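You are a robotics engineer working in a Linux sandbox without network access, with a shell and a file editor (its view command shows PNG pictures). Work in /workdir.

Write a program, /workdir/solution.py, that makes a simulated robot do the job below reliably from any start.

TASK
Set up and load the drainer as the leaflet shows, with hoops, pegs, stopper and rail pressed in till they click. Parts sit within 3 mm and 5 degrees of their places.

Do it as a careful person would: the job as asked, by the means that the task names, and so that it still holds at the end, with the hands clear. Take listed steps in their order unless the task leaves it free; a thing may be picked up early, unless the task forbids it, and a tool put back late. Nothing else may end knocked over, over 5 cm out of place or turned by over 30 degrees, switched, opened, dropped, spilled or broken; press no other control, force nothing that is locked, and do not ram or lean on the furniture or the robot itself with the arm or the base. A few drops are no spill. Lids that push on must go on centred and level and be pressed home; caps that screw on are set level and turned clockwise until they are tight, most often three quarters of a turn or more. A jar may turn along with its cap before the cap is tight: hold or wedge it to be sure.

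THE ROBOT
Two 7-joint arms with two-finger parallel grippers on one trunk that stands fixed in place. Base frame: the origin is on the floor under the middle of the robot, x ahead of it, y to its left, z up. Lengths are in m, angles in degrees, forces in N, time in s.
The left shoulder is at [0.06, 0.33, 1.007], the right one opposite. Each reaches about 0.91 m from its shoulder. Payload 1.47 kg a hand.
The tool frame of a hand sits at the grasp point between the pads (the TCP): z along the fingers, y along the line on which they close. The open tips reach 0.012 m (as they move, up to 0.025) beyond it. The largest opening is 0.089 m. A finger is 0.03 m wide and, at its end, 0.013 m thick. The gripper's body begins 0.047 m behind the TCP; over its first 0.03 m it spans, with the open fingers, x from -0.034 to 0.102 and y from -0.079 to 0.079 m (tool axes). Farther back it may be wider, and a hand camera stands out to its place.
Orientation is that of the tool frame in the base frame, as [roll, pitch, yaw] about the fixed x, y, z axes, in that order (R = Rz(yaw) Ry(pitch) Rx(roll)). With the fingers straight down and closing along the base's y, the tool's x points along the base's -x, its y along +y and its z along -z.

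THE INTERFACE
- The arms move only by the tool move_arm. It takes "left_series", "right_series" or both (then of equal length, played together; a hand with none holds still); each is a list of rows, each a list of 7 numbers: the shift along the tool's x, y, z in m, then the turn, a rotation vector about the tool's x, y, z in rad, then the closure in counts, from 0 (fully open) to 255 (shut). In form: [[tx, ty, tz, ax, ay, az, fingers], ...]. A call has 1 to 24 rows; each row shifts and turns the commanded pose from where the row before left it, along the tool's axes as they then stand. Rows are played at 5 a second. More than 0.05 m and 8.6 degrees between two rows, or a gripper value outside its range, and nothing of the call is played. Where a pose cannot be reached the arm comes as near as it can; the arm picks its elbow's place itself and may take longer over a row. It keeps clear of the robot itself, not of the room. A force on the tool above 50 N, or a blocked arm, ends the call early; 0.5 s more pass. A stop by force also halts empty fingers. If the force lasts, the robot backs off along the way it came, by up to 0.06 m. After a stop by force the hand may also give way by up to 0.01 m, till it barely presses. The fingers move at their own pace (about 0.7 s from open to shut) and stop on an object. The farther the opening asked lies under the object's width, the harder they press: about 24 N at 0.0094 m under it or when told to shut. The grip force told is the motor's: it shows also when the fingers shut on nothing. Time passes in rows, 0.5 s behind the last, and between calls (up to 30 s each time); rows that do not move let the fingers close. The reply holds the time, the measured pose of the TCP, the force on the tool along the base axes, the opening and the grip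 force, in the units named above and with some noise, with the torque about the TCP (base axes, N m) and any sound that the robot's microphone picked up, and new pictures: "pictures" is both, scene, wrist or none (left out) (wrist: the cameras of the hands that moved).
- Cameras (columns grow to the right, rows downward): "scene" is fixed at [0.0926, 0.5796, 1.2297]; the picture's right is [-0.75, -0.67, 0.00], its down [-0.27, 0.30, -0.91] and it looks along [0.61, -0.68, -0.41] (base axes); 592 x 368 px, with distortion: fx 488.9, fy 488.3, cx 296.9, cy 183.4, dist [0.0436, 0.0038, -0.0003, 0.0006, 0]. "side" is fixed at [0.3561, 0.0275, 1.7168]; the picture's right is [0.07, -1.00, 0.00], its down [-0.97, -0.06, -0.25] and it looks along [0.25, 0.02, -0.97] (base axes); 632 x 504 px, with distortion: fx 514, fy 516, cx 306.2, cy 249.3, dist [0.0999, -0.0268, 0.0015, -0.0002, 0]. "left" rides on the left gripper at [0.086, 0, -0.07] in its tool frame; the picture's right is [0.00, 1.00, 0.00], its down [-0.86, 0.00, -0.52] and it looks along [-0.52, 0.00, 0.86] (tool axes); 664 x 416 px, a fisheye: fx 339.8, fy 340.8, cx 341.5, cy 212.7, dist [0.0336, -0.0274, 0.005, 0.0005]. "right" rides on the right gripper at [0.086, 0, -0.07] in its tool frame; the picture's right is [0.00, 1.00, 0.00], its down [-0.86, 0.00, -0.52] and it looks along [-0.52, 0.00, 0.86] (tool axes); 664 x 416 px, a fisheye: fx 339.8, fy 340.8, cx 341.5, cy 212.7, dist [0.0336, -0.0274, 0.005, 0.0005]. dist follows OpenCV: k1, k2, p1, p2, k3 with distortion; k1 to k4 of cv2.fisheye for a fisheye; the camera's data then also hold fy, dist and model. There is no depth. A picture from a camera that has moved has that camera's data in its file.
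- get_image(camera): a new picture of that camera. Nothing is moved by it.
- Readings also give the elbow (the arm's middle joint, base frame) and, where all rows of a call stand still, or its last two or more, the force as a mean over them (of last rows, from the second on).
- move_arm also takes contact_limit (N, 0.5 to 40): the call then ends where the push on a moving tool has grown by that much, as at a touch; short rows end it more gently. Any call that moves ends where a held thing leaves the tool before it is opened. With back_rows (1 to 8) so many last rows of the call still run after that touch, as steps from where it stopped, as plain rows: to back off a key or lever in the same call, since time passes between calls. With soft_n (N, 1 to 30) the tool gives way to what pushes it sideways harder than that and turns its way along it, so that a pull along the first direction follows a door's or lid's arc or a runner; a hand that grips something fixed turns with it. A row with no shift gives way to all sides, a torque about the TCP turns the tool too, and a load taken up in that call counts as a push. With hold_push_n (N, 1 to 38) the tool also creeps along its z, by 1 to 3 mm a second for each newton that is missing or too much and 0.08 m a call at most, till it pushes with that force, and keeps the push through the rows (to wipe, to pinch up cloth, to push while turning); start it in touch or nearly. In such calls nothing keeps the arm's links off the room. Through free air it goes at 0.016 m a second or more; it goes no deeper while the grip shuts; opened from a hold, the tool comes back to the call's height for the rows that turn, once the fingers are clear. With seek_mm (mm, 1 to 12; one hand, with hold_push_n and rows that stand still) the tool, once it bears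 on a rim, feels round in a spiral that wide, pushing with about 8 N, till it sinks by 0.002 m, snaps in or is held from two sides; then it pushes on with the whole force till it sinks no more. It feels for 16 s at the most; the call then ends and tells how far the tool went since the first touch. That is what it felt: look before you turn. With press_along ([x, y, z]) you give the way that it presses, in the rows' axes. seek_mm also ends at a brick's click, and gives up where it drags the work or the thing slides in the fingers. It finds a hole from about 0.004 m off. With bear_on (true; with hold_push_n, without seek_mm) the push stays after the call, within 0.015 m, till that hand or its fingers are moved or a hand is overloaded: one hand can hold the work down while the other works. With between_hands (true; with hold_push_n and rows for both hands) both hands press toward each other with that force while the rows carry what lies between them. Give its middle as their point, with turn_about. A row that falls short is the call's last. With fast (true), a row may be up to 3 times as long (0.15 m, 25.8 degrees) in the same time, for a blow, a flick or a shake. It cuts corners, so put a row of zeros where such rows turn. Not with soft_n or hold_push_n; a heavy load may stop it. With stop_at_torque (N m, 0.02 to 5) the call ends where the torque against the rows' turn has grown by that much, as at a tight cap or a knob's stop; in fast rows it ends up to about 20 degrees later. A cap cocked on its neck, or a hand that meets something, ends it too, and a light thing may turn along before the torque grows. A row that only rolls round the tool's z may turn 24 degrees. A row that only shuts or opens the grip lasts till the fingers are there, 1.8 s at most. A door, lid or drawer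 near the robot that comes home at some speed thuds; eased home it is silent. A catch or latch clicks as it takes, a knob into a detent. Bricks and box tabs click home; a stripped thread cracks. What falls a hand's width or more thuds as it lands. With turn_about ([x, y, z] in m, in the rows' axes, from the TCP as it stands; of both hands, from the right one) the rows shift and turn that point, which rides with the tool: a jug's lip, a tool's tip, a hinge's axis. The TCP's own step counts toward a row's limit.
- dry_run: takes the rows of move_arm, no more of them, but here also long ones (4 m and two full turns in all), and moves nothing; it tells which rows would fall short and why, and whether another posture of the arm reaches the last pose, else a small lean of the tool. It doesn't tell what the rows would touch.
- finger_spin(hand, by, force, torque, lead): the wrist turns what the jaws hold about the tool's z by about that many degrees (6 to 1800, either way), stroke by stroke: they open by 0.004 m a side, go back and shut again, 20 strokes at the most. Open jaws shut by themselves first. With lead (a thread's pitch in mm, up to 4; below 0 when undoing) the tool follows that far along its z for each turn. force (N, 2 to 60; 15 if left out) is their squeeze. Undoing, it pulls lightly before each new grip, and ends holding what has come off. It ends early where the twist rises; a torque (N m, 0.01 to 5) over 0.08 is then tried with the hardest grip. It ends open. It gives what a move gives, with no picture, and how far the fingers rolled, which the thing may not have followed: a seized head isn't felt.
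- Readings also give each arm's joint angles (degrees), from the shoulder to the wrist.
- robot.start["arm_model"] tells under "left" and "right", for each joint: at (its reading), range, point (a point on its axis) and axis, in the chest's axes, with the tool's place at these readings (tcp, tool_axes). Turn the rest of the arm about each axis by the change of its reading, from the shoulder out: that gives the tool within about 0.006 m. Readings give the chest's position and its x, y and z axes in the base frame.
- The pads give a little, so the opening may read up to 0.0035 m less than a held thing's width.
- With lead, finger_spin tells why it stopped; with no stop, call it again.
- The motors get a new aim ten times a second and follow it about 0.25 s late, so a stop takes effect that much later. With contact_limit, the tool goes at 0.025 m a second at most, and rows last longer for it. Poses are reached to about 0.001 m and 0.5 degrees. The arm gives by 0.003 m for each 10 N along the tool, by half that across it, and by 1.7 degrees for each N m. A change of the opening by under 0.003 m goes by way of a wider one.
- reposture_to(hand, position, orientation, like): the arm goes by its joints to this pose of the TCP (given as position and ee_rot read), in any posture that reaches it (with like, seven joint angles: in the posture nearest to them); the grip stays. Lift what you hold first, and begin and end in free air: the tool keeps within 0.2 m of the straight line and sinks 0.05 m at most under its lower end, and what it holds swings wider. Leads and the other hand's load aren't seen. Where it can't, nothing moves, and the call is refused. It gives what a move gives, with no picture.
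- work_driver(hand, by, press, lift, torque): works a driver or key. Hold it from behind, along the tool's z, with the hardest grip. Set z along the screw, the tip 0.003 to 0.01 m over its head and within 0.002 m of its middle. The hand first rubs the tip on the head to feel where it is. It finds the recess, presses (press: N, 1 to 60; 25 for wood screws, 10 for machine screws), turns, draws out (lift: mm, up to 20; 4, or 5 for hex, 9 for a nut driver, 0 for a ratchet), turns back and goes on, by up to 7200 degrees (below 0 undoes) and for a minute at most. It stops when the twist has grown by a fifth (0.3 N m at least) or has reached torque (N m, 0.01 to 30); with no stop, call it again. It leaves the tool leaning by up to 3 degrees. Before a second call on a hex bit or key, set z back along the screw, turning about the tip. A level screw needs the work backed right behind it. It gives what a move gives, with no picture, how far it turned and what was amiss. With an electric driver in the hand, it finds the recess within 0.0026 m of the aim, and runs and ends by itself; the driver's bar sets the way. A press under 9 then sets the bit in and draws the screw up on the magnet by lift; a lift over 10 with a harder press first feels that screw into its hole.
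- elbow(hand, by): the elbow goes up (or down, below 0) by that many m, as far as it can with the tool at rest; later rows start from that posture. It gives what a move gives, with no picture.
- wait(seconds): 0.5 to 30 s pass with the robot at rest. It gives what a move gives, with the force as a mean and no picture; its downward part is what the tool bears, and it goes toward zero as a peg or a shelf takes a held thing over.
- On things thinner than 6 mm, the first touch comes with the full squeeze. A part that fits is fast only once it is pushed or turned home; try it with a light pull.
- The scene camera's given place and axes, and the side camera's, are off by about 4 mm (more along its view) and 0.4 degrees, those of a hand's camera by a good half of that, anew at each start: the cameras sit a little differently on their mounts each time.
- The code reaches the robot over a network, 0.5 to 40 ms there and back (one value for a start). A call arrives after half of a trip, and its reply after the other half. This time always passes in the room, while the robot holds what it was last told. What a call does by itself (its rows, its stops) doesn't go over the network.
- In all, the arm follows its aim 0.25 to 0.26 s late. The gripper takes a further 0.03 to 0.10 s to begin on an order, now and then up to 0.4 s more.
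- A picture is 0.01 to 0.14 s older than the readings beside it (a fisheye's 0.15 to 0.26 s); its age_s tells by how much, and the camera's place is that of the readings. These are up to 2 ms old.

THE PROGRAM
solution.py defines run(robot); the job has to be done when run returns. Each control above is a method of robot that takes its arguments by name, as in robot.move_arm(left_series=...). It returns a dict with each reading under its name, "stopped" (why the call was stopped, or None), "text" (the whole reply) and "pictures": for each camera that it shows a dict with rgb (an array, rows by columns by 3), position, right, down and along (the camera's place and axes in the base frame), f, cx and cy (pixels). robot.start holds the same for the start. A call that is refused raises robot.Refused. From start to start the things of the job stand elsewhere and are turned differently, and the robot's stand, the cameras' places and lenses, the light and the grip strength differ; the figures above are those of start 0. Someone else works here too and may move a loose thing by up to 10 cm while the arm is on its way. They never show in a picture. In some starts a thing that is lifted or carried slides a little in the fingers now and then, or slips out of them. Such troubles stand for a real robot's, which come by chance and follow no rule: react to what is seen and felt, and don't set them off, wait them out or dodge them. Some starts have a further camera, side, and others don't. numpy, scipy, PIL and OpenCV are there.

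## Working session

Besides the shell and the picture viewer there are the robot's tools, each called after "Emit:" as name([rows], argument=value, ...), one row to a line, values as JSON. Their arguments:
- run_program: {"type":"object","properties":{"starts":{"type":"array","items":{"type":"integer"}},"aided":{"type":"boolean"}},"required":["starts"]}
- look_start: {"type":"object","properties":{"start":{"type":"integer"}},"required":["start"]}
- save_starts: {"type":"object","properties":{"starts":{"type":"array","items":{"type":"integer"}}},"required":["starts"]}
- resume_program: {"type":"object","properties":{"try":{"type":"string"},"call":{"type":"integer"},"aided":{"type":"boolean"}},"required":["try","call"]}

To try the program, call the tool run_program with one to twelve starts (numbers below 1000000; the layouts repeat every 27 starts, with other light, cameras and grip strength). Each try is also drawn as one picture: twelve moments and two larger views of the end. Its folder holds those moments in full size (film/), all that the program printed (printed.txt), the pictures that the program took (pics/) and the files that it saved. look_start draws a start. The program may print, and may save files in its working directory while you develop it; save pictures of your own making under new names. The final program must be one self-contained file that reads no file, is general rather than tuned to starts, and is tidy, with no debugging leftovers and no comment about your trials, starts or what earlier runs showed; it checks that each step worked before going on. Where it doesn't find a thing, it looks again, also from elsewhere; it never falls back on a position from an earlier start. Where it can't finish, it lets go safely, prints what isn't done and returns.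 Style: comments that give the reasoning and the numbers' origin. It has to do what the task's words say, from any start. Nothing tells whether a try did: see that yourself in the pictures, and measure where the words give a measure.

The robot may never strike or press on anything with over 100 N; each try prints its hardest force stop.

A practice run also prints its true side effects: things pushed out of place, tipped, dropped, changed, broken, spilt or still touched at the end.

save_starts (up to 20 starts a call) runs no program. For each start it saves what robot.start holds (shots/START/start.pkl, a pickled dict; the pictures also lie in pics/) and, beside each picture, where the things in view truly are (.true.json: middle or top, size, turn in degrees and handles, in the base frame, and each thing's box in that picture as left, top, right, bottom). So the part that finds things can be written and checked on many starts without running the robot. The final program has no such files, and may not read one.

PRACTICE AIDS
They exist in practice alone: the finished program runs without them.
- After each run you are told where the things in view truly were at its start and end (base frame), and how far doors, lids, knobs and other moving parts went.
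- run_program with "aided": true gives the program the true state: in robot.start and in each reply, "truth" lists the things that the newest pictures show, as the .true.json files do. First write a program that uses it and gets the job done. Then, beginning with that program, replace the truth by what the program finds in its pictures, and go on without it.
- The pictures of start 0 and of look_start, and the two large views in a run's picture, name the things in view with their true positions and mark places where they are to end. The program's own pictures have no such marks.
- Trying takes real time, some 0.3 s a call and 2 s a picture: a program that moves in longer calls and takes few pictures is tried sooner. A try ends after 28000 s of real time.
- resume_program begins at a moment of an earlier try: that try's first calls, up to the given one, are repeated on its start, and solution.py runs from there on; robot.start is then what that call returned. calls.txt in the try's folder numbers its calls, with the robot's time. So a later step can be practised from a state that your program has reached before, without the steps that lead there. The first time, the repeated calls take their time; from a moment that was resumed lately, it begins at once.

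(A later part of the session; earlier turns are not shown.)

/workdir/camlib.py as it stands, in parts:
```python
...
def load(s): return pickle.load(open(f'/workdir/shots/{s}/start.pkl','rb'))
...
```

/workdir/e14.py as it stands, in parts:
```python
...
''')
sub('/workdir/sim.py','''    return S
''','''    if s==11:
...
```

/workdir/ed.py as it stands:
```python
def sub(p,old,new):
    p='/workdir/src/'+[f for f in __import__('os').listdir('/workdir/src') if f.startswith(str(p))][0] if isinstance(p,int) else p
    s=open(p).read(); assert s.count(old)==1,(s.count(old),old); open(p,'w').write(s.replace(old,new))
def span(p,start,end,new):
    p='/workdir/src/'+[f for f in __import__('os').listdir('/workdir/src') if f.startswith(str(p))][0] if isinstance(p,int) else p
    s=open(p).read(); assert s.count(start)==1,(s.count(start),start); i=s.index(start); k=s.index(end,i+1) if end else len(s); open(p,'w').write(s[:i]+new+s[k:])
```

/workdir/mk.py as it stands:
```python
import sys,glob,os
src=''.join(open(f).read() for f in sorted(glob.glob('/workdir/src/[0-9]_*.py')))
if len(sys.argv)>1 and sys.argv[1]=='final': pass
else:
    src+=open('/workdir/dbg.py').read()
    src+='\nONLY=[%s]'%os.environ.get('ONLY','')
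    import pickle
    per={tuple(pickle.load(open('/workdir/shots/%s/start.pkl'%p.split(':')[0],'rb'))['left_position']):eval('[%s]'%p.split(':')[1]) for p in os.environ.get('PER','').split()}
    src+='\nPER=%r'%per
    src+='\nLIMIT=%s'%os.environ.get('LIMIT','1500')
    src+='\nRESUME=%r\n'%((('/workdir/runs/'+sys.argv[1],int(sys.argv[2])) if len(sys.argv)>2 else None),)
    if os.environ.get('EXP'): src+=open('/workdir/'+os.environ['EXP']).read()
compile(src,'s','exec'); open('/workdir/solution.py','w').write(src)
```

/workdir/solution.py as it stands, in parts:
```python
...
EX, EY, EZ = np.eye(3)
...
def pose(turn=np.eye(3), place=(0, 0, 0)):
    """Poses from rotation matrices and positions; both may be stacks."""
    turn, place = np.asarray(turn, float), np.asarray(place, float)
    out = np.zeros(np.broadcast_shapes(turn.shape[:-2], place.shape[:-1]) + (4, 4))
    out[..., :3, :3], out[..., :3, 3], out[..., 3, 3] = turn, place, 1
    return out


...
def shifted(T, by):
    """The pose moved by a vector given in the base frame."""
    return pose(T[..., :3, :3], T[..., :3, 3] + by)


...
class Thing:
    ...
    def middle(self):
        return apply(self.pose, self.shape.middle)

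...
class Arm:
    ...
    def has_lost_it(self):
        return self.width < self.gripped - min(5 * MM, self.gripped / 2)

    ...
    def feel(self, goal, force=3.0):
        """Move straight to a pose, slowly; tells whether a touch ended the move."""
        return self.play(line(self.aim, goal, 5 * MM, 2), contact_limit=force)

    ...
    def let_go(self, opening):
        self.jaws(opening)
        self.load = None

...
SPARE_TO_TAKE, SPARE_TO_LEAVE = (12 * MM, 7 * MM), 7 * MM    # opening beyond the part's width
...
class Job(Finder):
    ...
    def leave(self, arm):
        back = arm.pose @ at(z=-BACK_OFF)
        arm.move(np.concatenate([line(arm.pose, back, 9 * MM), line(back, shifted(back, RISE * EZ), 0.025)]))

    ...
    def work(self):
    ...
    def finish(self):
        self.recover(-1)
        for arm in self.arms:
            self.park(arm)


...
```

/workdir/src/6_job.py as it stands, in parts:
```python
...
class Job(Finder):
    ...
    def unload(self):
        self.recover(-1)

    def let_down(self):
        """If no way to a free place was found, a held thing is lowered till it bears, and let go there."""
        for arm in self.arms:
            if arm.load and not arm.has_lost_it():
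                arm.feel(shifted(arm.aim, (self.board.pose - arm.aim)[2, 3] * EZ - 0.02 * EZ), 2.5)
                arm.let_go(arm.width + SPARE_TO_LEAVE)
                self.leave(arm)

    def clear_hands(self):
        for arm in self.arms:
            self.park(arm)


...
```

```bash
cd /workdir && cat src/2_models.py
```

```text
# ---------------------------------------------------------------- the parts
# All sizes are in mm and were measured on the parts. Each part's frame has its
# origin under its foot and z up, as it stands in the finished drainer.

FLOOR = 8                                   # the tray's floor and the seat of every socket
HOOP_SLOTS = [(-110, 0), (-80, 0), (-50, 0)]
PEG_SOCKETS = [(8, 35), (8, -35)]
DRAIN = (75, -52)
RAIL_SLOT = (117, 15)

BASE = Shape(
    [prism(rectangle(131.5, 71.5, corner=8.5), 0, FLOOR)]
    + wall(rectangle(135, 75, corner=12), rectangle(131.5, 71.5, corner=8.5), 0, 16)
    + [prism(rectangle(9.5, 28.5, *p), FLOOR, 20) for p in HOOP_SLOTS]
    + [box(-120, -40, 31 * s, 36 * s, FLOOR, 30) for s in (1, -1)]
    + [prism(circle(12, *p), FLOOR, 20) for p in PEG_SOCKETS]
    + [prism(circle(12, *DRAIN), FLOOR, 16), prism(rectangle(9.5, 53.5, *RAIL_SLOT), FLOOR, 20)],
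    [ring(rectangle(6.7, 25.7, *p), 20) for p in HOOP_SLOTS]
    + [ring(circle(7.7, *p), 20) for p in PEG_SOCKETS]
    + [ring(circle(6.6, *DRAIN), 16), ring(rectangle(6.7, 50.7, *RAIL_SLOT), 20)],
    spacing=4)

# The parts board, with z = 0 on its top. Its holders are things to keep off.
BOARD_HALF, BOARD_THICKNESS = (330, 140), 12
SAUCER_RACKS = (-196, -261)
HOLDERS = ([(9.5, 28.5, x, -94.5, 8) for x in (-110, -65, -20)]
           + [(9.5, 53.5, 185, 55, 8), (22, 5.2, 240, -85, 25)])
BOARD = Shape(
    [prism(rectangle(*BOARD_HALF), -BOARD_THICKNESS, 0)]
    + [prism(rectangle(*h[:4]), 0, h[4]) for h in HOLDERS]
    + [prism(circle(10.5, x, -94.5), 0, 8) for x in (30, 75)]
    + [box(x + 8 * s, x + 12 * s, 2, 118, 0, 65) for x in SAUCER_RACKS for s in (1, -1)],
    spacing=5)

# What surrounds the board, in its frame: the table, the leaflet that leans back
# behind it, the crate at one end and the kitchen things at the other.
ROOM = Shape([box(-900, 900, -160, 450, -60, -BOARD_THICKNESS),
              (ring(rectangle(215, 103, 0, 247), -BOARD_THICKNESS), ring(rectangle(215, 10, 0, 340), 258)),
              box(348, 750, -101, 290, -BOARD_THICKNESS, 40),
              box(-800, -345, -140, 170, -BOARD_THICKNESS, 60),
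              box(-800, -215, 170, 350, -BOARD_THICKNESS, 200)], spacing=15)

HOOP = Shape([box(-6, 6, -25, 25, 0, 17.5), box(-6, 6, -25, 25, 69, 78)]
             + [box(-6, 6, 18 * s, 25 * s, 17.5, 69) for s in (1, -1)],
             bevel=lambda x, y, z: 2 * ((abs(y) > 24) | (z < 1) | (z > 77)))
PEG = Shape([cone(7, 7, 0, 57), cone(7, 6.3, 57, 57.7)], spacing=2)
STOPPER = Shape([cone(6, 6, 0, 8), cone(8.8, 8.8, 8, 23.6)], spacing=1.5)
RAIL = Shape([box(-6, 6, -50, 50, 0, 15.7)]
             + [box(-2.5, 2.5, 42.4 * s, 48.4 * s, 15.7, 120) for s in (1, -1)]
             + [box(-2.5, 2.5, -42.4, 42.4, z, z + 10) for z in (41.7, 102)])
# The cup's hook is on its +x side; two pairs of ribs form the divider's groove.
CUP = Shape([box(-25.5, 14.5, -34, 34, 0, 3)]
            + [box(x, x + 3, -34, 34, 0, 85) for x in (-28.5, 14.5)]
            + [box(-28.5, 17.5, 34 * s, 37 * s, 0, 85) for s in (1, -1)]
            + [box(14.5, 28.5, -35, 35, 85, 88), box(25.5, 28.5, -35, 35, 72, 85)]
            + [box(x, x + 3.5, 2.4 * s, 5.2 * s, 3, 80) for x in (-25.5, 11) for s in (1, -1)],
            bevel=lambda x, y, z: 5 * ((abs(y) > 36) & (z > 0.1) & (z < 84.9)))
DIVIDER = Shape([box(-18.5, 18.5, -1.5, 1.5, 0, 84), box(-13.5, 13.5, -6, 6, 84, 99)],
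                bevel=lambda x, y, z: np.where(z > 83.9, 2, 1.2))
# The saucer's z is its axis and points to its hollow side.
SAUCER = Shape([cone(30, 60, 0, 9.5, 48), cone(60, 60, 9.5, 14, 48)],
               [ring(circle(60.1, sides=48), 9.5)], spacing=4)
GLASS = Shape([cone(28.3, 23.7, 0, 71.5, 36)])    # upside down, mouth at z = 0


def tip_reach(opening):
    """How far the finger tips stand beyond the TCP: the fingers swing on 60 mm links."""
    return np.sqrt(0.06 ** 2 - (opening / 2 - 0.007) ** 2) - 0.035


@functools.lru_cache(maxsize=None)
def hand_shape(opening_mm):
    """The gripper, its camera and the wrist, in the tool frame."""
    half = min(opening_mm, 89) / 2
    tip = tip_reach(2 * half * MM) / MM
    solids = [box(-34, 34, -52, 52, -155, -46), box(-57, -33, -18, 18, -122, -78),
              box(34, 80, -8, 8, -132, -88), box(73, 110, -17, 17, -106, -64), cone(40, 40, -250, -155, 8),
              box(-8, 8, -86, 86, -90, -70), (ring(rectangle(8, 86), -70), ring(rectangle(8, 76), -46))]
    # Measured by touch: a finger thickens from 11 to 15 mm, and beside it swings a
    # thin link that the cameras do not show, 68 mm long, about a pivot at y = 16, z = -75.
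    swung = np.arcsin((half - 7) / 60) + np.radians(25)
    for s in (1, -1):
        def section(inner, outer, z):
            return ring(rectangle(15, (outer - inner) / 2, 0, s * (half + (inner + outer) / 2)), tip - z)

        solids += [(section(0, 15, 25), section(0, 11, 0)), (section(0, 15, 40), section(0, 15, 25)),
                   (section(2, 36, 66), section(4, 18, 38)),
                   box(-4, 4, s * half, s * (18 + 68 * np.sin(swung)), -75, 68 * np.cos(swung) - 74.5)]
    return Shape(solids, spacing=0)


# Colours as log(red / green), log(blue / green) and log(brightness / the
# picture's median), each with its tolerance. Shade changes only the last.
COLOURS = {"teal": ((-0.65, -0.05, 0.0), (0.22, 0.15, 1.0)),
           "orange": ((0.52, -0.85, 0.3), (0.15, 0.22, 1.0)),
           "amber": ((0.38, -0.42, -0.2), (0.13, 0.17, 0.7)),
           "blue": ((-0.22, 0.40, -0.2), (0.18, 0.20, 1.0)),
           "black": ((0.03, -0.06, -1.15), (0.15, 0.15, 0.35)),
           "pale": ((0.02, -0.05, 0.65), (0.13, 0.13, 0.5)),
           "brown": ((0.13, -0.11, -0.2), (0.13, 0.13, 0.4))}


def lattice(xs, ys, zs):
    return np.array(list(itertools.product(xs, ys, zs)), float)


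LEANS = sorted({s * a for s in (1, -1) for a in (0, 10, 20, 30, 45, 60, 70, 80, 90, 105, 120, 135, 150)})
ALL_ROUND = range(0, 180, 30)


def pinch(point, across, width, cost=0.0, toward=-EZ, leans=LEANS, turns=(0,)):
    """The grips that close on a point (mm) of a part, as (frame, width, cost).

    The hand may lean about the line on which it closes and have its camera on
    either side. It is best along `toward`, the way in which the part is pushed.
    """
    return [(about(EZ, turn) @ pose(np.column_stack([np.cross(y, toward), y, toward]), np.array(point) * MM)
             @ about(EY, lean), width * MM, cost + (lean / 75) ** 2)
            for y in (across, -across) for lean in leans for turn in turns]


class Kind:
    """What the parts of one kind have in common.

    core: points inside the part (mm) that show its colour from every side.
    stances: the ways it can rest, as turns; the first is how it is laid out.
    twins: the turns about its z that leave it the same (more than two: it is round).
    asides: how far (mm) from the middle of the 30 mm wide pads it may be held.
    """

    def __init__(self, name, shape, colour, core, stances=(np.eye(4),), twins=(0,), grips=(), asides=(0,)):
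        self.name, self.shape, self.round = name, shape, len(twins) > 2
        self.colour, self.core = list(COLOURS).index(colour), np.asarray(core, float) * MM
        self.twins = np.array([about(EZ, angle) for angle in twins])
        self.stances, self.asides = [self.resting(turn) for turn in stances], np.array(asides) * MM
        self.frames, self.widths, self.costs = (np.array([g[i] for g in grips]) for i in range(3))

    def resting(self, turn):
        """The pose with that turn in which its middle is over the origin and its lowest corner at z = 0."""
        return shifted(turn, -apply(turn, self.shape.corners)[:, 2].min() * EZ
                       - apply(turn, self.shape.middle) * (1, 1, 0))

    def askew(self):
        """All the ways in which it may lean on other things, about 22 degrees apart."""
        span = 360 / len(self.twins)
        return [self.resting(about(EY, tilt) @ about(EZ, roll))
                for tilt in np.linspace(0, 180, 9)
                for roll in np.linspace(0, span, int(span * np.sin(np.radians(tilt)) / 25) + 1, endpoint=False)]


UPRIGHT, INVERTED, ROUND = np.eye(4), about(EX, 180), range(0, 360, 30)
TRAY = Kind("base", BASE, "pale", lattice((-25, 40, 95), (-20, 20, 55), (FLOOR,)))
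PARTS_BOARD = Kind("board", BOARD, "brown", lattice((-300, -150, 150, 300), (-125, -40), (0,)))
SURROUNDINGS = Kind("room", ROOM, "pale", ())
HOOPS = Kind("hoop", HOOP, "teal",
             np.vstack([lattice((0,), (-21.5, 21.5), (12, 32, 52, 73)), lattice((0,), (-7, 7), (12, 73))]),
             (UPRIGHT, about(EY, 90), about(EX, 90)), (0, 180),
             pinch((0, 0, 72), EX, 12) + pinch((0, 0, 68), EY, 50, 0.5))
PEGS = Kind("peg", PEG, "orange", lattice((0,), (0,), (13, 23, 33, 43, 53)),
            (UPRIGHT, about(EY, 90)), ROUND,
            pinch((0, 0, 48), EY, 14, turns=ALL_ROUND) + pinch((0, 0, 10), EY, 14, 2, toward=EZ, turns=ALL_ROUND))
STOPPERS = Kind("stopper", STOPPER, "black", lattice((-4, 4), (-4, 4), (12, 20)),
                (UPRIGHT, about(EY, 90), INVERTED), ROUND, pinch((0, 0, 19), EY, 17.6, turns=ALL_ROUND), (0, 9, -9))
RAILS = Kind("rail", RAIL, "teal", lattice((0,), (-44, -22, 0, 22, 44), (12,)),
             (UPRIGHT, about(EY, 91.5)), (0, 180),
             pinch((0, 0, 107), EX, 5) + pinch((0, 45.4, 78), EY, 6, 2) + pinch((0, -45.4, 78), EY, 6, 2))
CUPS = Kind("cup", CUP, "pale", lattice((-24, 13), (-32, 0, 32), (40, 80)),
            (UPRIGHT, about(EY, -90), about(EX, 90), about(EX, -90), about(EY, 80), INVERTED),
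            grips=pinch((0, 0, 79), EX, 57) + pinch((-5.5, 0, 73), EY, 74, 0.6)
            + pinch((-5.5, 35.5, 77), EY, 3, 1.5) + pinch((-5.5, -35.5, 77), EY, 3, 1.5))
# The divider lies flat and must end upright. Held at a slant, by the corners of the pads, it spares the wrist
# half of that turn; held square, the pads must keep beyond the plate, which is wider than the head.
# On its edge in a gap, it can be taken only end to end, by the 5 mm of the plate that stand above the head.
DIVIDERS = Kind("divider", DIVIDER, "teal",
                np.vstack([lattice((-13, 13), (0,), (6, 30, 54, 78)), lattice((-8, 8), (0,), (92,))]),
                (about(EX, 87), about(EY, 90)), (0, 180),
                [grip for y, z, lean in ((8.9, 89.2, 45), (6.5, 90, 60), (0, 101.5, 80), (0, 101.5, 85))
                 for grip in pinch((0, y, z), EX, 27, 0, about(EX, -lean)[:3, :3] @ -EZ, leans=(0,), turns=(0, 180))]
                + pinch((0, 0, 92), EX, 27, leans=(-20, 0, 20)) + pinch((0, 0, 92), EY, 12, 0.3)
                + [grip for z in (45, 62)
                   for grip in pinch((0, 0, z), EX, 37, 0.3, leans=(70, 78, 87, 96), turns=(0, 180))]
                + pinch((8, 0, 62), EY, 3, 0.5) + pinch((-8, 0, 62), EY, 3, 0.5)
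                + [grip for s in (1, -1) for y in (0, 9, -9)
                   for grip in pinch((18.5 * s, y, 42), EZ, 84, 2.5, toward=-s * EX, leans=(0,))])
# A saucer lines up with the pads, so they must lie on its wall, which slopes by 18 degrees.
SAUCERS = Kind("saucer", SAUCER, "blue", ring(circle(60, sides=24), 12),
               (about(EY, 90), UPRIGHT, INVERTED), range(0, 360, 15),
               pinch((51, 0, 9), unit((-9.5, 0, 30)), 4.7, toward=unit((-30, 0, -9.5)),
                     leans=(0,), turns=range(0, 360, 15)))
GLASSES = Kind("glass", GLASS, "amber", lattice((-10, 10), (-10, 10), (30, 66)),
               (UPRIGHT, about(EY, 86.3), INVERTED), range(0, 360, 15),
               pinch((0, 0, 65), EY, 49, leans=[lean for lean in LEANS if abs(lean) <= 60], turns=range(0, 180, 15)))
CLICKING = (HOOPS, PEGS, STOPPERS, RAILS)


class Thing:
    """One thing in the room, as the program believes it to be."""

    def __init__(self, kind, place):
        self.kind, self.shape, self.pose = kind, kind.shape, place
        self.outlined = None

    def outline(self):
        """Its edge samples in the base frame, and the box round them."""
        if self.outlined is None or self.outlined[0] is not self.pose:
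            points = apply(self.pose, self.shape.points)
            self.outlined = self.pose, points, points.min(0) - 2 * MM, points.max(0) + 2 * MM
        return self.outlined[1:]

    @property
    def middle(self):
        return apply(self.pose, self.shape.middle)

    def twin_of(self, goal):
        """Of the poses in which the thing looks as it would at the goal, the one nearest its own."""
        if self.kind.round:
            return pose(spin(swing(self.pose[:3, 2], goal[:3, 2])) @ self.pose[:3, :3], goal[:3, 3])
        return min(goal @ self.kind.twins, key=lambda twin: apart(self.pose, twin)[1])

    def misfit(self, goal):
        """How far its middle is from where the goal has it, and by how many degrees it is turned."""
        centre = at(*self.shape.middle)
        return apart(self.pose @ centre, self.twin_of(goal) @ centre)


def gaps(shape, places, things, far):
    """For each of the poses, how near the shape comes to any of the things, up to `far`.

    Its corners are held against their faces, and their edges against its faces.
    """
    corners = apply(places, shape.corners)
    low, high = corners.min((0, 1)) - far, corners.max((0, 1)) + far
    least, edges = np.full(len(places), far), [np.zeros((0, 3))]
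    for thing in things:
        points, bottom, top = thing.outline()
        if np.all((bottom < high) & (top > low)):
            least = np.minimum(least, thing.shape.nearest(apply(inverse(thing.pose) @ places, shape.corners), far))
            edges.append(points[inside(points, low, high)])
    return np.minimum(least, shape.nearest(apply(inverse(places), np.vstack(edges)), far))
```

```bash
cd /workdir && cat src/3_vision.py; sed -n 55,90p sim.py
```

```text
# ---------------------------------------------------------------- pictures

def edge_field(image):
    """Edge contrast times (cos, sin) of twice the gradient's angle, from all three colours."""
    gx, gy = (cv2.Scharr(image, cv2.CV_32F, *d, scale=1 / 32) for d in ((1, 0), (0, 1)))
    total = np.ones((1, 3), np.float32)
    field = np.dstack([cv2.transform(gx * gx - gy * gy, total), cv2.transform(2 * gx * gy, total)])
    size = np.sqrt(cv2.magnitude(field[..., 0], field[..., 1])) + 1e-3
    # Contrast is taken relative to the local brightness, so shade counts like sun.
    level = cv2.GaussianBlur(cv2.transform(image, total / 3), (0, 0), 3) + 25
    return field / (size * level)[..., None]


def sample(image, pixels):
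    pixels = pixels.astype(np.float32)
    return cv2.remap(image, pixels[..., 0], pixels[..., 1], cv2.INTER_LINEAR)


class Sight:
    """What the camera of an arm sees with the tool at a pose; hands are (shape, pose)."""

    def __init__(self, arm, tool, hands):
        self.arm, self.tool, self.hands = arm, tool, hands

    @property
    def camera(self):
        return self.tool @ self.arm.mount

    def project(self, points):
        """Pixels of points, by OpenCV's fisheye model."""
        lens, local = self.arm.lens, apply(inverse(self.camera), points)
        aside = np.hypot(local[..., 0], local[..., 1]) + 1e-9
        angle = np.arctan2(aside, local[..., 2])
        bent = angle * np.polyval([*lens["dist"][::-1], 1], angle ** 2)
        scale = (bent / aside)[..., None] * (lens["f"], lens["fy"])
        return local[..., :2] * scale + (lens["cx"], lens["cy"])

    def shows(self, points, blockers=()):
        """Which points lie in the picture and behind neither a hand nor a blocker."""
        camera, pixels = self.camera, self.project(points)
        height, width = self.arm.lens["rgb"].shape[:2]
        seen = np.all((pixels > 6) & (pixels < (width - 6, height - 6)), -1)
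        seen &= angle_between(points - camera[:3, 3], camera[:3, 2]) < 58   # the corners are black
        for shape, place in [*self.hands, *blockers]:
            back = inverse(place)
            seen[seen] = ~shape.hides(apply(back, points[seen]), apply(back, camera[:3, 3]))
        return seen


class View(Sight):
    """A picture that the camera of an arm has taken where it is now."""

    def __init__(self, rgb, arm, hands):
        super().__init__(arm, arm.pose, hands)
        self.image = cv2.GaussianBlur(rgb.astype(np.float32), (0, 0), 0.6)
        self.edges = edge_field(self.image)

    def tints(self):
        """How well each pixel fits each of the colours (0 to 255)."""
        red, green, blue = cv2.split(np.log(self.image + 4))
        measures = np.dstack([red - green, blue - green, green - np.median(green)])
        return np.dstack([255 * np.exp(-0.5 * np.sum(((measures - middle) / spread) ** 2, -1))
                          for middle, spread in np.float32(list(COLOURS.values()))]).astype(np.uint8)


class Trace:
    """The edges of one thing in one view, and the picture's edges near each of them."""

    PEAKS = 5

    def __init__(self, thing, view, scene, window):
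        shape, place, camera = thing.shape, thing.pose, view.camera
        eye = apply(inverse(place), camera[:3, 3])
        chosen = shape.facing(eye)
        blockers = [(t.shape, t.pose) for t in scene if t is not thing] + [(shape, place)]
        chosen = chosen[view.shows(apply(place, shape.skin(chosen)), blockers)]
        self.thing, self.view, self.chosen = thing, view, chosen
        self.points = apply(place, shape.apparent(chosen, eye))
        self.pixels = view.project(self.points)
        if not len(chosen):
            return
        slopes = np.stack([view.project(self.points + 1e-4 * e) - self.pixels
                           for e in np.eye(3)], -1) / 1e-4
        tangent = np.einsum("nij,nj->ni", slopes, shape.along[chosen] @ place[:3, :3].T)
        self.normal = unit(tangent[:, ::-1] * (1, -1))
        slope = np.einsum("ni,nij->nj", self.normal, slopes)
        # From close by, the faults of the models would show: there a "pixel" is taken to be 0.75 mm.
        self.zoom = np.maximum(np.linalg.norm(slope, axis=1) * 0.75 * MM, 1)[:, None]
        self.slope = slope / self.zoom
        # Errors along an edge go together, so 20 pixels of it count as one reading.
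        self.weight = np.linalg.norm(tangent, axis=1) / self.zoom[:, 0] * shape.spacing / 20
        self.find_peaks(window)

    def find_peaks(self, window):
        steps = np.arange(-window, window + 0.1, 0.5)
        nx, ny = self.normal.T
        field = sample(self.view.edges, self.pixels[:, None] + steps[:, None] * (self.zoom * self.normal)[:, None])
        line = field[..., 0] * (nx * nx - ny * ny)[:, None] + field[..., 1] * (2 * nx * ny)[:, None]
        before, here, after = line[:, :-4], line[:, 2:-2], line[:, 4:]
        is_peak = (here > line[:, 1:-3]) & (here >= line[:, 3:-1])
        # Grain gives contrasts of up to 0.012; from 0.04 on an edge is beyond doubt.
        strength = np.where(is_peak, np.clip((here - 0.012) / 0.03, 0, 1), 0)
        vertex = 0.5 * (before - after) / np.minimum(before - 2 * here + after, -1e-6)
        best = np.argsort(-strength * here, axis=1)[:, :self.PEAKS]
        self.offsets = np.take_along_axis(steps[2:-2] + np.clip(vertex, -0.5, 0.5), best, 1)
        self.strength = np.take_along_axis(strength, best, 1)

    def slopes_for(self, centre, axes):
        """Pixels across each edge for a shift along, and a turn about, the given axes."""
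        return np.hstack([self.slope @ axes, np.cross(self.points - centre, self.slope) @ axes])

    def agreement(self):
        """For each edge sample, how well an edge of the picture lies on it (0 to 1)."""
        return (self.strength * np.exp(-0.5 * (self.offsets / 1.2) ** 2)).max(1)


def traces(things, views, scene, window=3):
    found = (Trace(thing, view, scene, window) for thing in things for view in views)
    return [t for t in found if len(t.chosen) >= 8]


def doubt(shift, turn, axes=np.eye(3), lever=np.zeros(3)):
    """How far a pose may be off: mm along, and degrees about, each of three axes.

    lever leads from the point about which the thing turns to its middle.
    """
    spread = np.zeros((6, 6))
    spread[:3, :3] = axes * np.asarray(shift) * MM
    spread[3:, 3:] = axes * np.radians(turn)
    spread[:3, 3:] = np.cross(spread[3:, 3:].T, lever).T
    return spread


def settle_edges(slopes, found, start, blur, tries):
    """The most likely unknowns (in units of their doubt), by annealed soft matching.

    Each edge sample is drawn to the picture's edges near it. The pull reaches
    `blur` pixels at first and narrows, so that close parallel edges sort
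    themselves out. Several starting guesses are run and the best one is kept.
    """
    offsets, strength, weight = (np.concatenate([getattr(t, k) for t in found])
                                 for k in ("offsets", "strength", "weight"))
    guesses = start + np.random.default_rng(0).normal(size=(tries, len(start))) * 0.8
    guesses[0] = start
    for width in np.geomspace(blur, 0.7, 14):
        misses = offsets - ((guesses - start) @ slopes.T)[..., None]
        pulls = strength * np.exp(-0.5 * (misses / width) ** 2)
        support = pulls.sum(-1) + 0.08
        score = np.log(support) @ weight - 0.5 * np.sum(guesses ** 2, 1)
        trust = weight / support / width ** 2
        stiffness = slopes.T * (trust * pulls.sum(-1))[:, None] @ slopes + np.eye(len(start))
        force = (trust * (pulls * misses).sum(-1)) @ slopes - guesses
        guesses = guesses + np.linalg.solve(stiffness, force[..., None])[..., 0]
    return guesses[np.argmax(score)]


def fit(doubts, views, scene, window=10, arms=()):
    """Move the things (doubts: thing -> doubt) so that their edges match the views.

    With arms, the mounts of their cameras are fitted as well. The robot's data
    have them about 3 mm and 0.25 degrees off.
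    """
    owners = [*doubts, *arms]
    spreads = {**doubts, **{arm: doubt(3.5, 0.3) for arm in arms}}
    first = {**{t: t.pose for t in doubts}, **{arm: arm.mount for arm in arms}}
    slots = {owner: slice(6 * i, 6 * i + 6) for i, owner in enumerate(owners)}
    unknowns = np.zeros(6 * len(owners))
    for reach, tries in ((window, 1 if arms else 12), (max(window / 2, 4), 1), (4, 1)):
        found = traces(doubts, views, scene, reach)
        if not found:
            return []
        rows = []
        for t in found:
            row = np.zeros((len(t.points), len(unknowns)))
            row[:, slots[t.thing]] = t.slopes_for(t.thing.middle, np.eye(3)) @ spreads[t.thing]
            if t.view.arm in arms:
                camera = t.view.camera
                row[:, slots[t.view.arm]] = (-t.slopes_for(camera[:3, 3], camera[:3, :3])
                                             @ spreads[t.view.arm])
            rows.append(row)
        unknowns = settle_edges(np.vstack(rows), found, unknowns, reach / 3, tries)
        for owner in owners:
            shift, turn = np.split(spreads[owner] @ unknowns[slots[owner]], 2)
            if owner in doubts:
                middle = apply(first[owner], owner.shape.middle)
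                owner.pose = pose(spin(turn), middle + shift) @ at(*-middle) @ first[owner]
            else:
                owner.mount = first[owner] @ pose(spin(turn), shift)
    return traces(doubts, views, scene)


def length(found):
    """How much edge is traced, in readings."""
    return sum(t.weight.sum() for t in found)


def match(found):
    """The share of the traced edges that the pictures bear out."""
    return sum(t.agreement() @ t.weight for t in found) / length(found) if found else 0.0


def tint(thing, views, scene):
    """How well the thing's core shows its colour where nothing else hides it."""
    core, values = apply(thing.pose, thing.kind.core), []
    blockers = [(t.shape, t.pose) for t in scene if t is not thing]
    for view in views:
        seen = view.shows(core + 0.5 * MM * EZ, blockers)
        if seen.any():
            values.append(sample(view.tints[..., thing.kind.colour], view.project(core[seen])[None])[0])
    return np.concatenate(values).mean() / 255 if values else 0.0


class Search:
    """Looks for things by stacking the views, as seen from above, level by level.

    An edge or a colour that really lies at a level falls on the same spot in
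    all views; anything higher or lower is smeared out.
    """

    BINS = 8

    def __init__(self, views, low, high, cell):
        self.views, self.cell, self.low = views, cell, np.array(low[:2])
        self.size = 8 * np.ceil((np.array(high[:2]) - self.low) / cell / 8).astype(int)
        self.levels = {}

    def level(self, index):
        """Evidence for edges in each of the directions, then for each colour."""
        if index not in self.levels:
            # Projecting every eighth point is enough: the lens bends smoothly.
            xs, ys = (low + self.cell * (np.arange(-8, n + 8, 8) + 3.5) for low, n in zip(self.low, self.size))
            points = lattice(xs, ys, (index * 2 * self.cell,))
            edges = tints = count = 0
            for view in self.views:
                coarse = np.column_stack([view.project(points), view.shows(points)])
                fine = cv2.resize(np.float32(coarse).reshape(len(xs), len(ys), 3), None, fx=8, fy=8)[8:-8, 8:-8]
                seen = np.float32(fine[..., 2:] > 0.75)
                field = edge_field(sample(view.image, fine))
                edges = edges + seen * field / (cv2.magnitude(field[..., 0], field[..., 1])[..., None] + 0.04)
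                tints, count = tints + seen * sample(view.tints, fine), count + seen
            edges, tints = edges / np.maximum(count, 1.5), tints / np.maximum(count, 1.5) / 255
            angles = 2 * np.pi * np.arange(self.BINS) / self.BINS
            maps = [cv2.dilate(edges @ np.float32([np.cos(a), np.sin(a)]), np.ones((3, 3))) for a in angles]
            self.levels[index] = np.stack(maps + list(np.moveaxis(tints, -1, 0))).astype(np.float16)
        return self.levels[index]

    def template(self, kind, stance):
        """The level edges that show from above, and their directions."""
        shape, eye = kind.shape, apply(inverse(stance), np.array([0.01, 0.02, 2.0]))
        chosen = shape.facing(eye)
        chosen = chosen[~shape.hides(shape.skin(chosen), eye)]
        along = shape.along[chosen] @ stance[:3, :3].T
        level = np.flatnonzero(np.abs(along[:, 2]) < 0.6)
        level = level[np.random.default_rng(0).permutation(len(level))[:90]]
        return apply(stance, shape.points[chosen[level]]), along[level]

    def gather(self, points, channels, cache):
        """The mean evidence under the points, for every place of their origin."""
        total = np.zeros(self.size, np.float32)
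        steps = np.round(points / (self.cell, self.cell, 2 * self.cell)).astype(int)
        for (i, j, k), channel in zip(steps, channels):
            if (k, channel) not in cache:
                cache[k, channel] = self.level(k)[channel].astype(np.float32)
            source = cache[k, channel][max(i, 0):max(self.size[0] + i, 0), max(j, 0):max(self.size[1] + j, 0)]
            total[max(-i, 0):, max(-j, 0):][:source.shape[0], :source.shape[1]] += source
        return total / len(points)

    def score(self, kind, option, points, along, core, cache):
        """Edges times colour. A little of each is granted, so that neither rules a place out alone."""
        dx, dy, _ = (along @ option[:3, :3].T).T
        bins = np.round(-np.arctan2(dy, dx) / np.pi * self.BINS).astype(int) % self.BINS
        return ((self.gather(apply(option, points), bins, cache) + 0.05)
                * (self.gather(apply(option, core), [self.BINS + kind.colour] * len(core), cache) + 0.1))

    def guesses(self, kind, stances, heights):
        """Poses of a kind, resting in one of the stances at one of the heights; the likeliest first."""
        found = []
        for stance in stances:
            points, along = self.template(kind, stance)
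            core, cache, plumb = apply(stance, kind.core), {}, abs(stance[2, 2]) > 0.99
            span = 360 / len(kind.twins) if plumb else 360
            turns = int(np.radians(span) * np.hypot(*points.T[:2]).max() / (2.5 * self.cell)) + 1
            turns = 1 if kind.round and plumb else turns
            for z in heights:
                options = [at(z=z) @ about(EZ, yaw) for yaw in np.arange(turns) * span / turns]
                scores = np.array([self.score(kind, option, points, along, core, cache) for option in options])
                best, which = scores.max(0), scores.argmax(0)
                peaks = np.argwhere(best == cv2.dilate(best, np.ones((9, 9))))
                for cell in sorted(map(tuple, peaks), key=lambda cell: -best[cell])[:10]:
                    spot = at(*self.low + self.cell * np.array(cell))
                    found.append((best[cell], spot @ options[which[cell]] @ stance))
        return [place for _, place in sorted(found, key=lambda entry: -entry[0])]
    def candidates(s,*a): return []
    def confirm(s,*a): return True
    def audit(s,*a): pass
    def aim(s,arm,step,aside): s.cur=step; s.told(arm); return Job.aim(s,arm,step,aside)
    def fetch(s,thing,grip):
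        s.robot.w=grip.width; Job.fetch(s,thing,grip); a=grip.arm
        s.note='%s %s cost %.1f w%.0f+%.0f tool z%s x%s q%s'%(thing.kind.name,a.side,grip.cost,grip.width*1e3,grip.spare*1e3,a.pose[:3,2],a.pose[:3,0],np.degrees(a.joints).round().astype(int))
    def find_in_hand(s,*a): return True
    def told(s,arm):
        lookers=s.arms; o=s.other(arm); ray=(o.pose@o.mount)[:3,3]-arm.load.middle
        if V: print('  ',s.note,'-> z',arm.pose[:3,2],'x',arm.pose[:3,0],np.degrees(arm.joints).round().astype(int),'obs',len(lookers),ray,'%.2f'%abs(unit(ray)@arm.pose[:3,1]),'t%.0f'%s.robot.t,'rep',s.robot.rep)
        s.costs.append(s.note.split()[0][:3]+s.note.split()[1][0].upper()+s.note.split()[3]+('' if len(lookers)==2 else '!'))
    def check(s,step,views): step.part.pose=s.holder_of(step).pose@step.place
if __name__=='__main__':
    V="v" in sys.argv; sys.argv=[a for a in sys.argv if a!="v"]
    for n in map(int,sys.argv[1:]):
        t0=time.time(); r=Fake(n); j=SJ(r); r.job=j; j.n=n; j.costs=[]
        try: j.work(); j.finish()
        except Trouble as e: print('TROUBLE',e)
        print(n,'done',sum(bool(s.part) for s in j.steps),'t %.0f rep %d cpu %.0f arms %.3f'%(r.t,r.rep,time.time()-t0,r.worst),*j.costs,flush=True)
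```

```bash
cd /workdir && export OMP_NUM_THREADS=1 OPENBLAS_NUM_THREADS=1 && cat > e15.py <<'EOF'
from ed import *
span(6, '''    def let_down(self):
''', '''    def clear_hands''', '''    def let_down(self):
        """If no way to a free place was found, a held thing is lowered over the board and let go where it bears."""
        for arm in self.arms:
            if arm.load and not arm.has_lost_it():
                # The board's middle is 0.14 m from its near edge.
                arm.feel(shifted(arm.aim, max(self.board.pose[0, 3] - 0.08 - arm.load.middle[0], 0) * EX))
                if arm.feel(shifted(arm.aim, ((self.board.pose - arm.aim)[2, 3] - 0.02) * EZ), 2.5):
                    arm.let_go(arm.width + SPARE_TO_LEAVE)
                    self.leave(arm)

''')
sub('/workdir/sim.py', 'j.work(); j.finish()', 'j.work(); j.unload(); j.let_down(); j.clear_hands()')
EOF
python3 e15.py && awk 'length>120{print FILENAME":"FNR": "$0}' src/*.py; (timeout 300 python3 sim.py 3 > sa0.txt 2>&1 & timeout 300 python3 sim.py 11 > sa1.txt 2>&1; wait); cat sa0.txt sa1.txt; python3 mk.py final; python3 -m pyflakes solution.py 2>&1 | head; wc solution.py
```

```text
3 done 13 t 565 rep 11 cpu 36 arms 0.010 hooL0.1 hooL0.7 hooL0.7 pegL0.2 pegL0.1 stoR0.6 raiR0.0 cupR2.5 divR2.4 sauL0.1 sauL0.3 glaL1.2 glaL0.4
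11 done 13 t 629 rep 15 cpu 67 arms 0.002 hooR0.1 hooR0.6 hooR0.7 pegL0.0 pegL0.2 stoR2.3 raiR0.3 cupR0.6 divR2.8 sauL1.1 sauL1.3 glaR0.3 glaL1.7
python3.13: No module named pyflakes
  2212  15046 117714 solution.py
```

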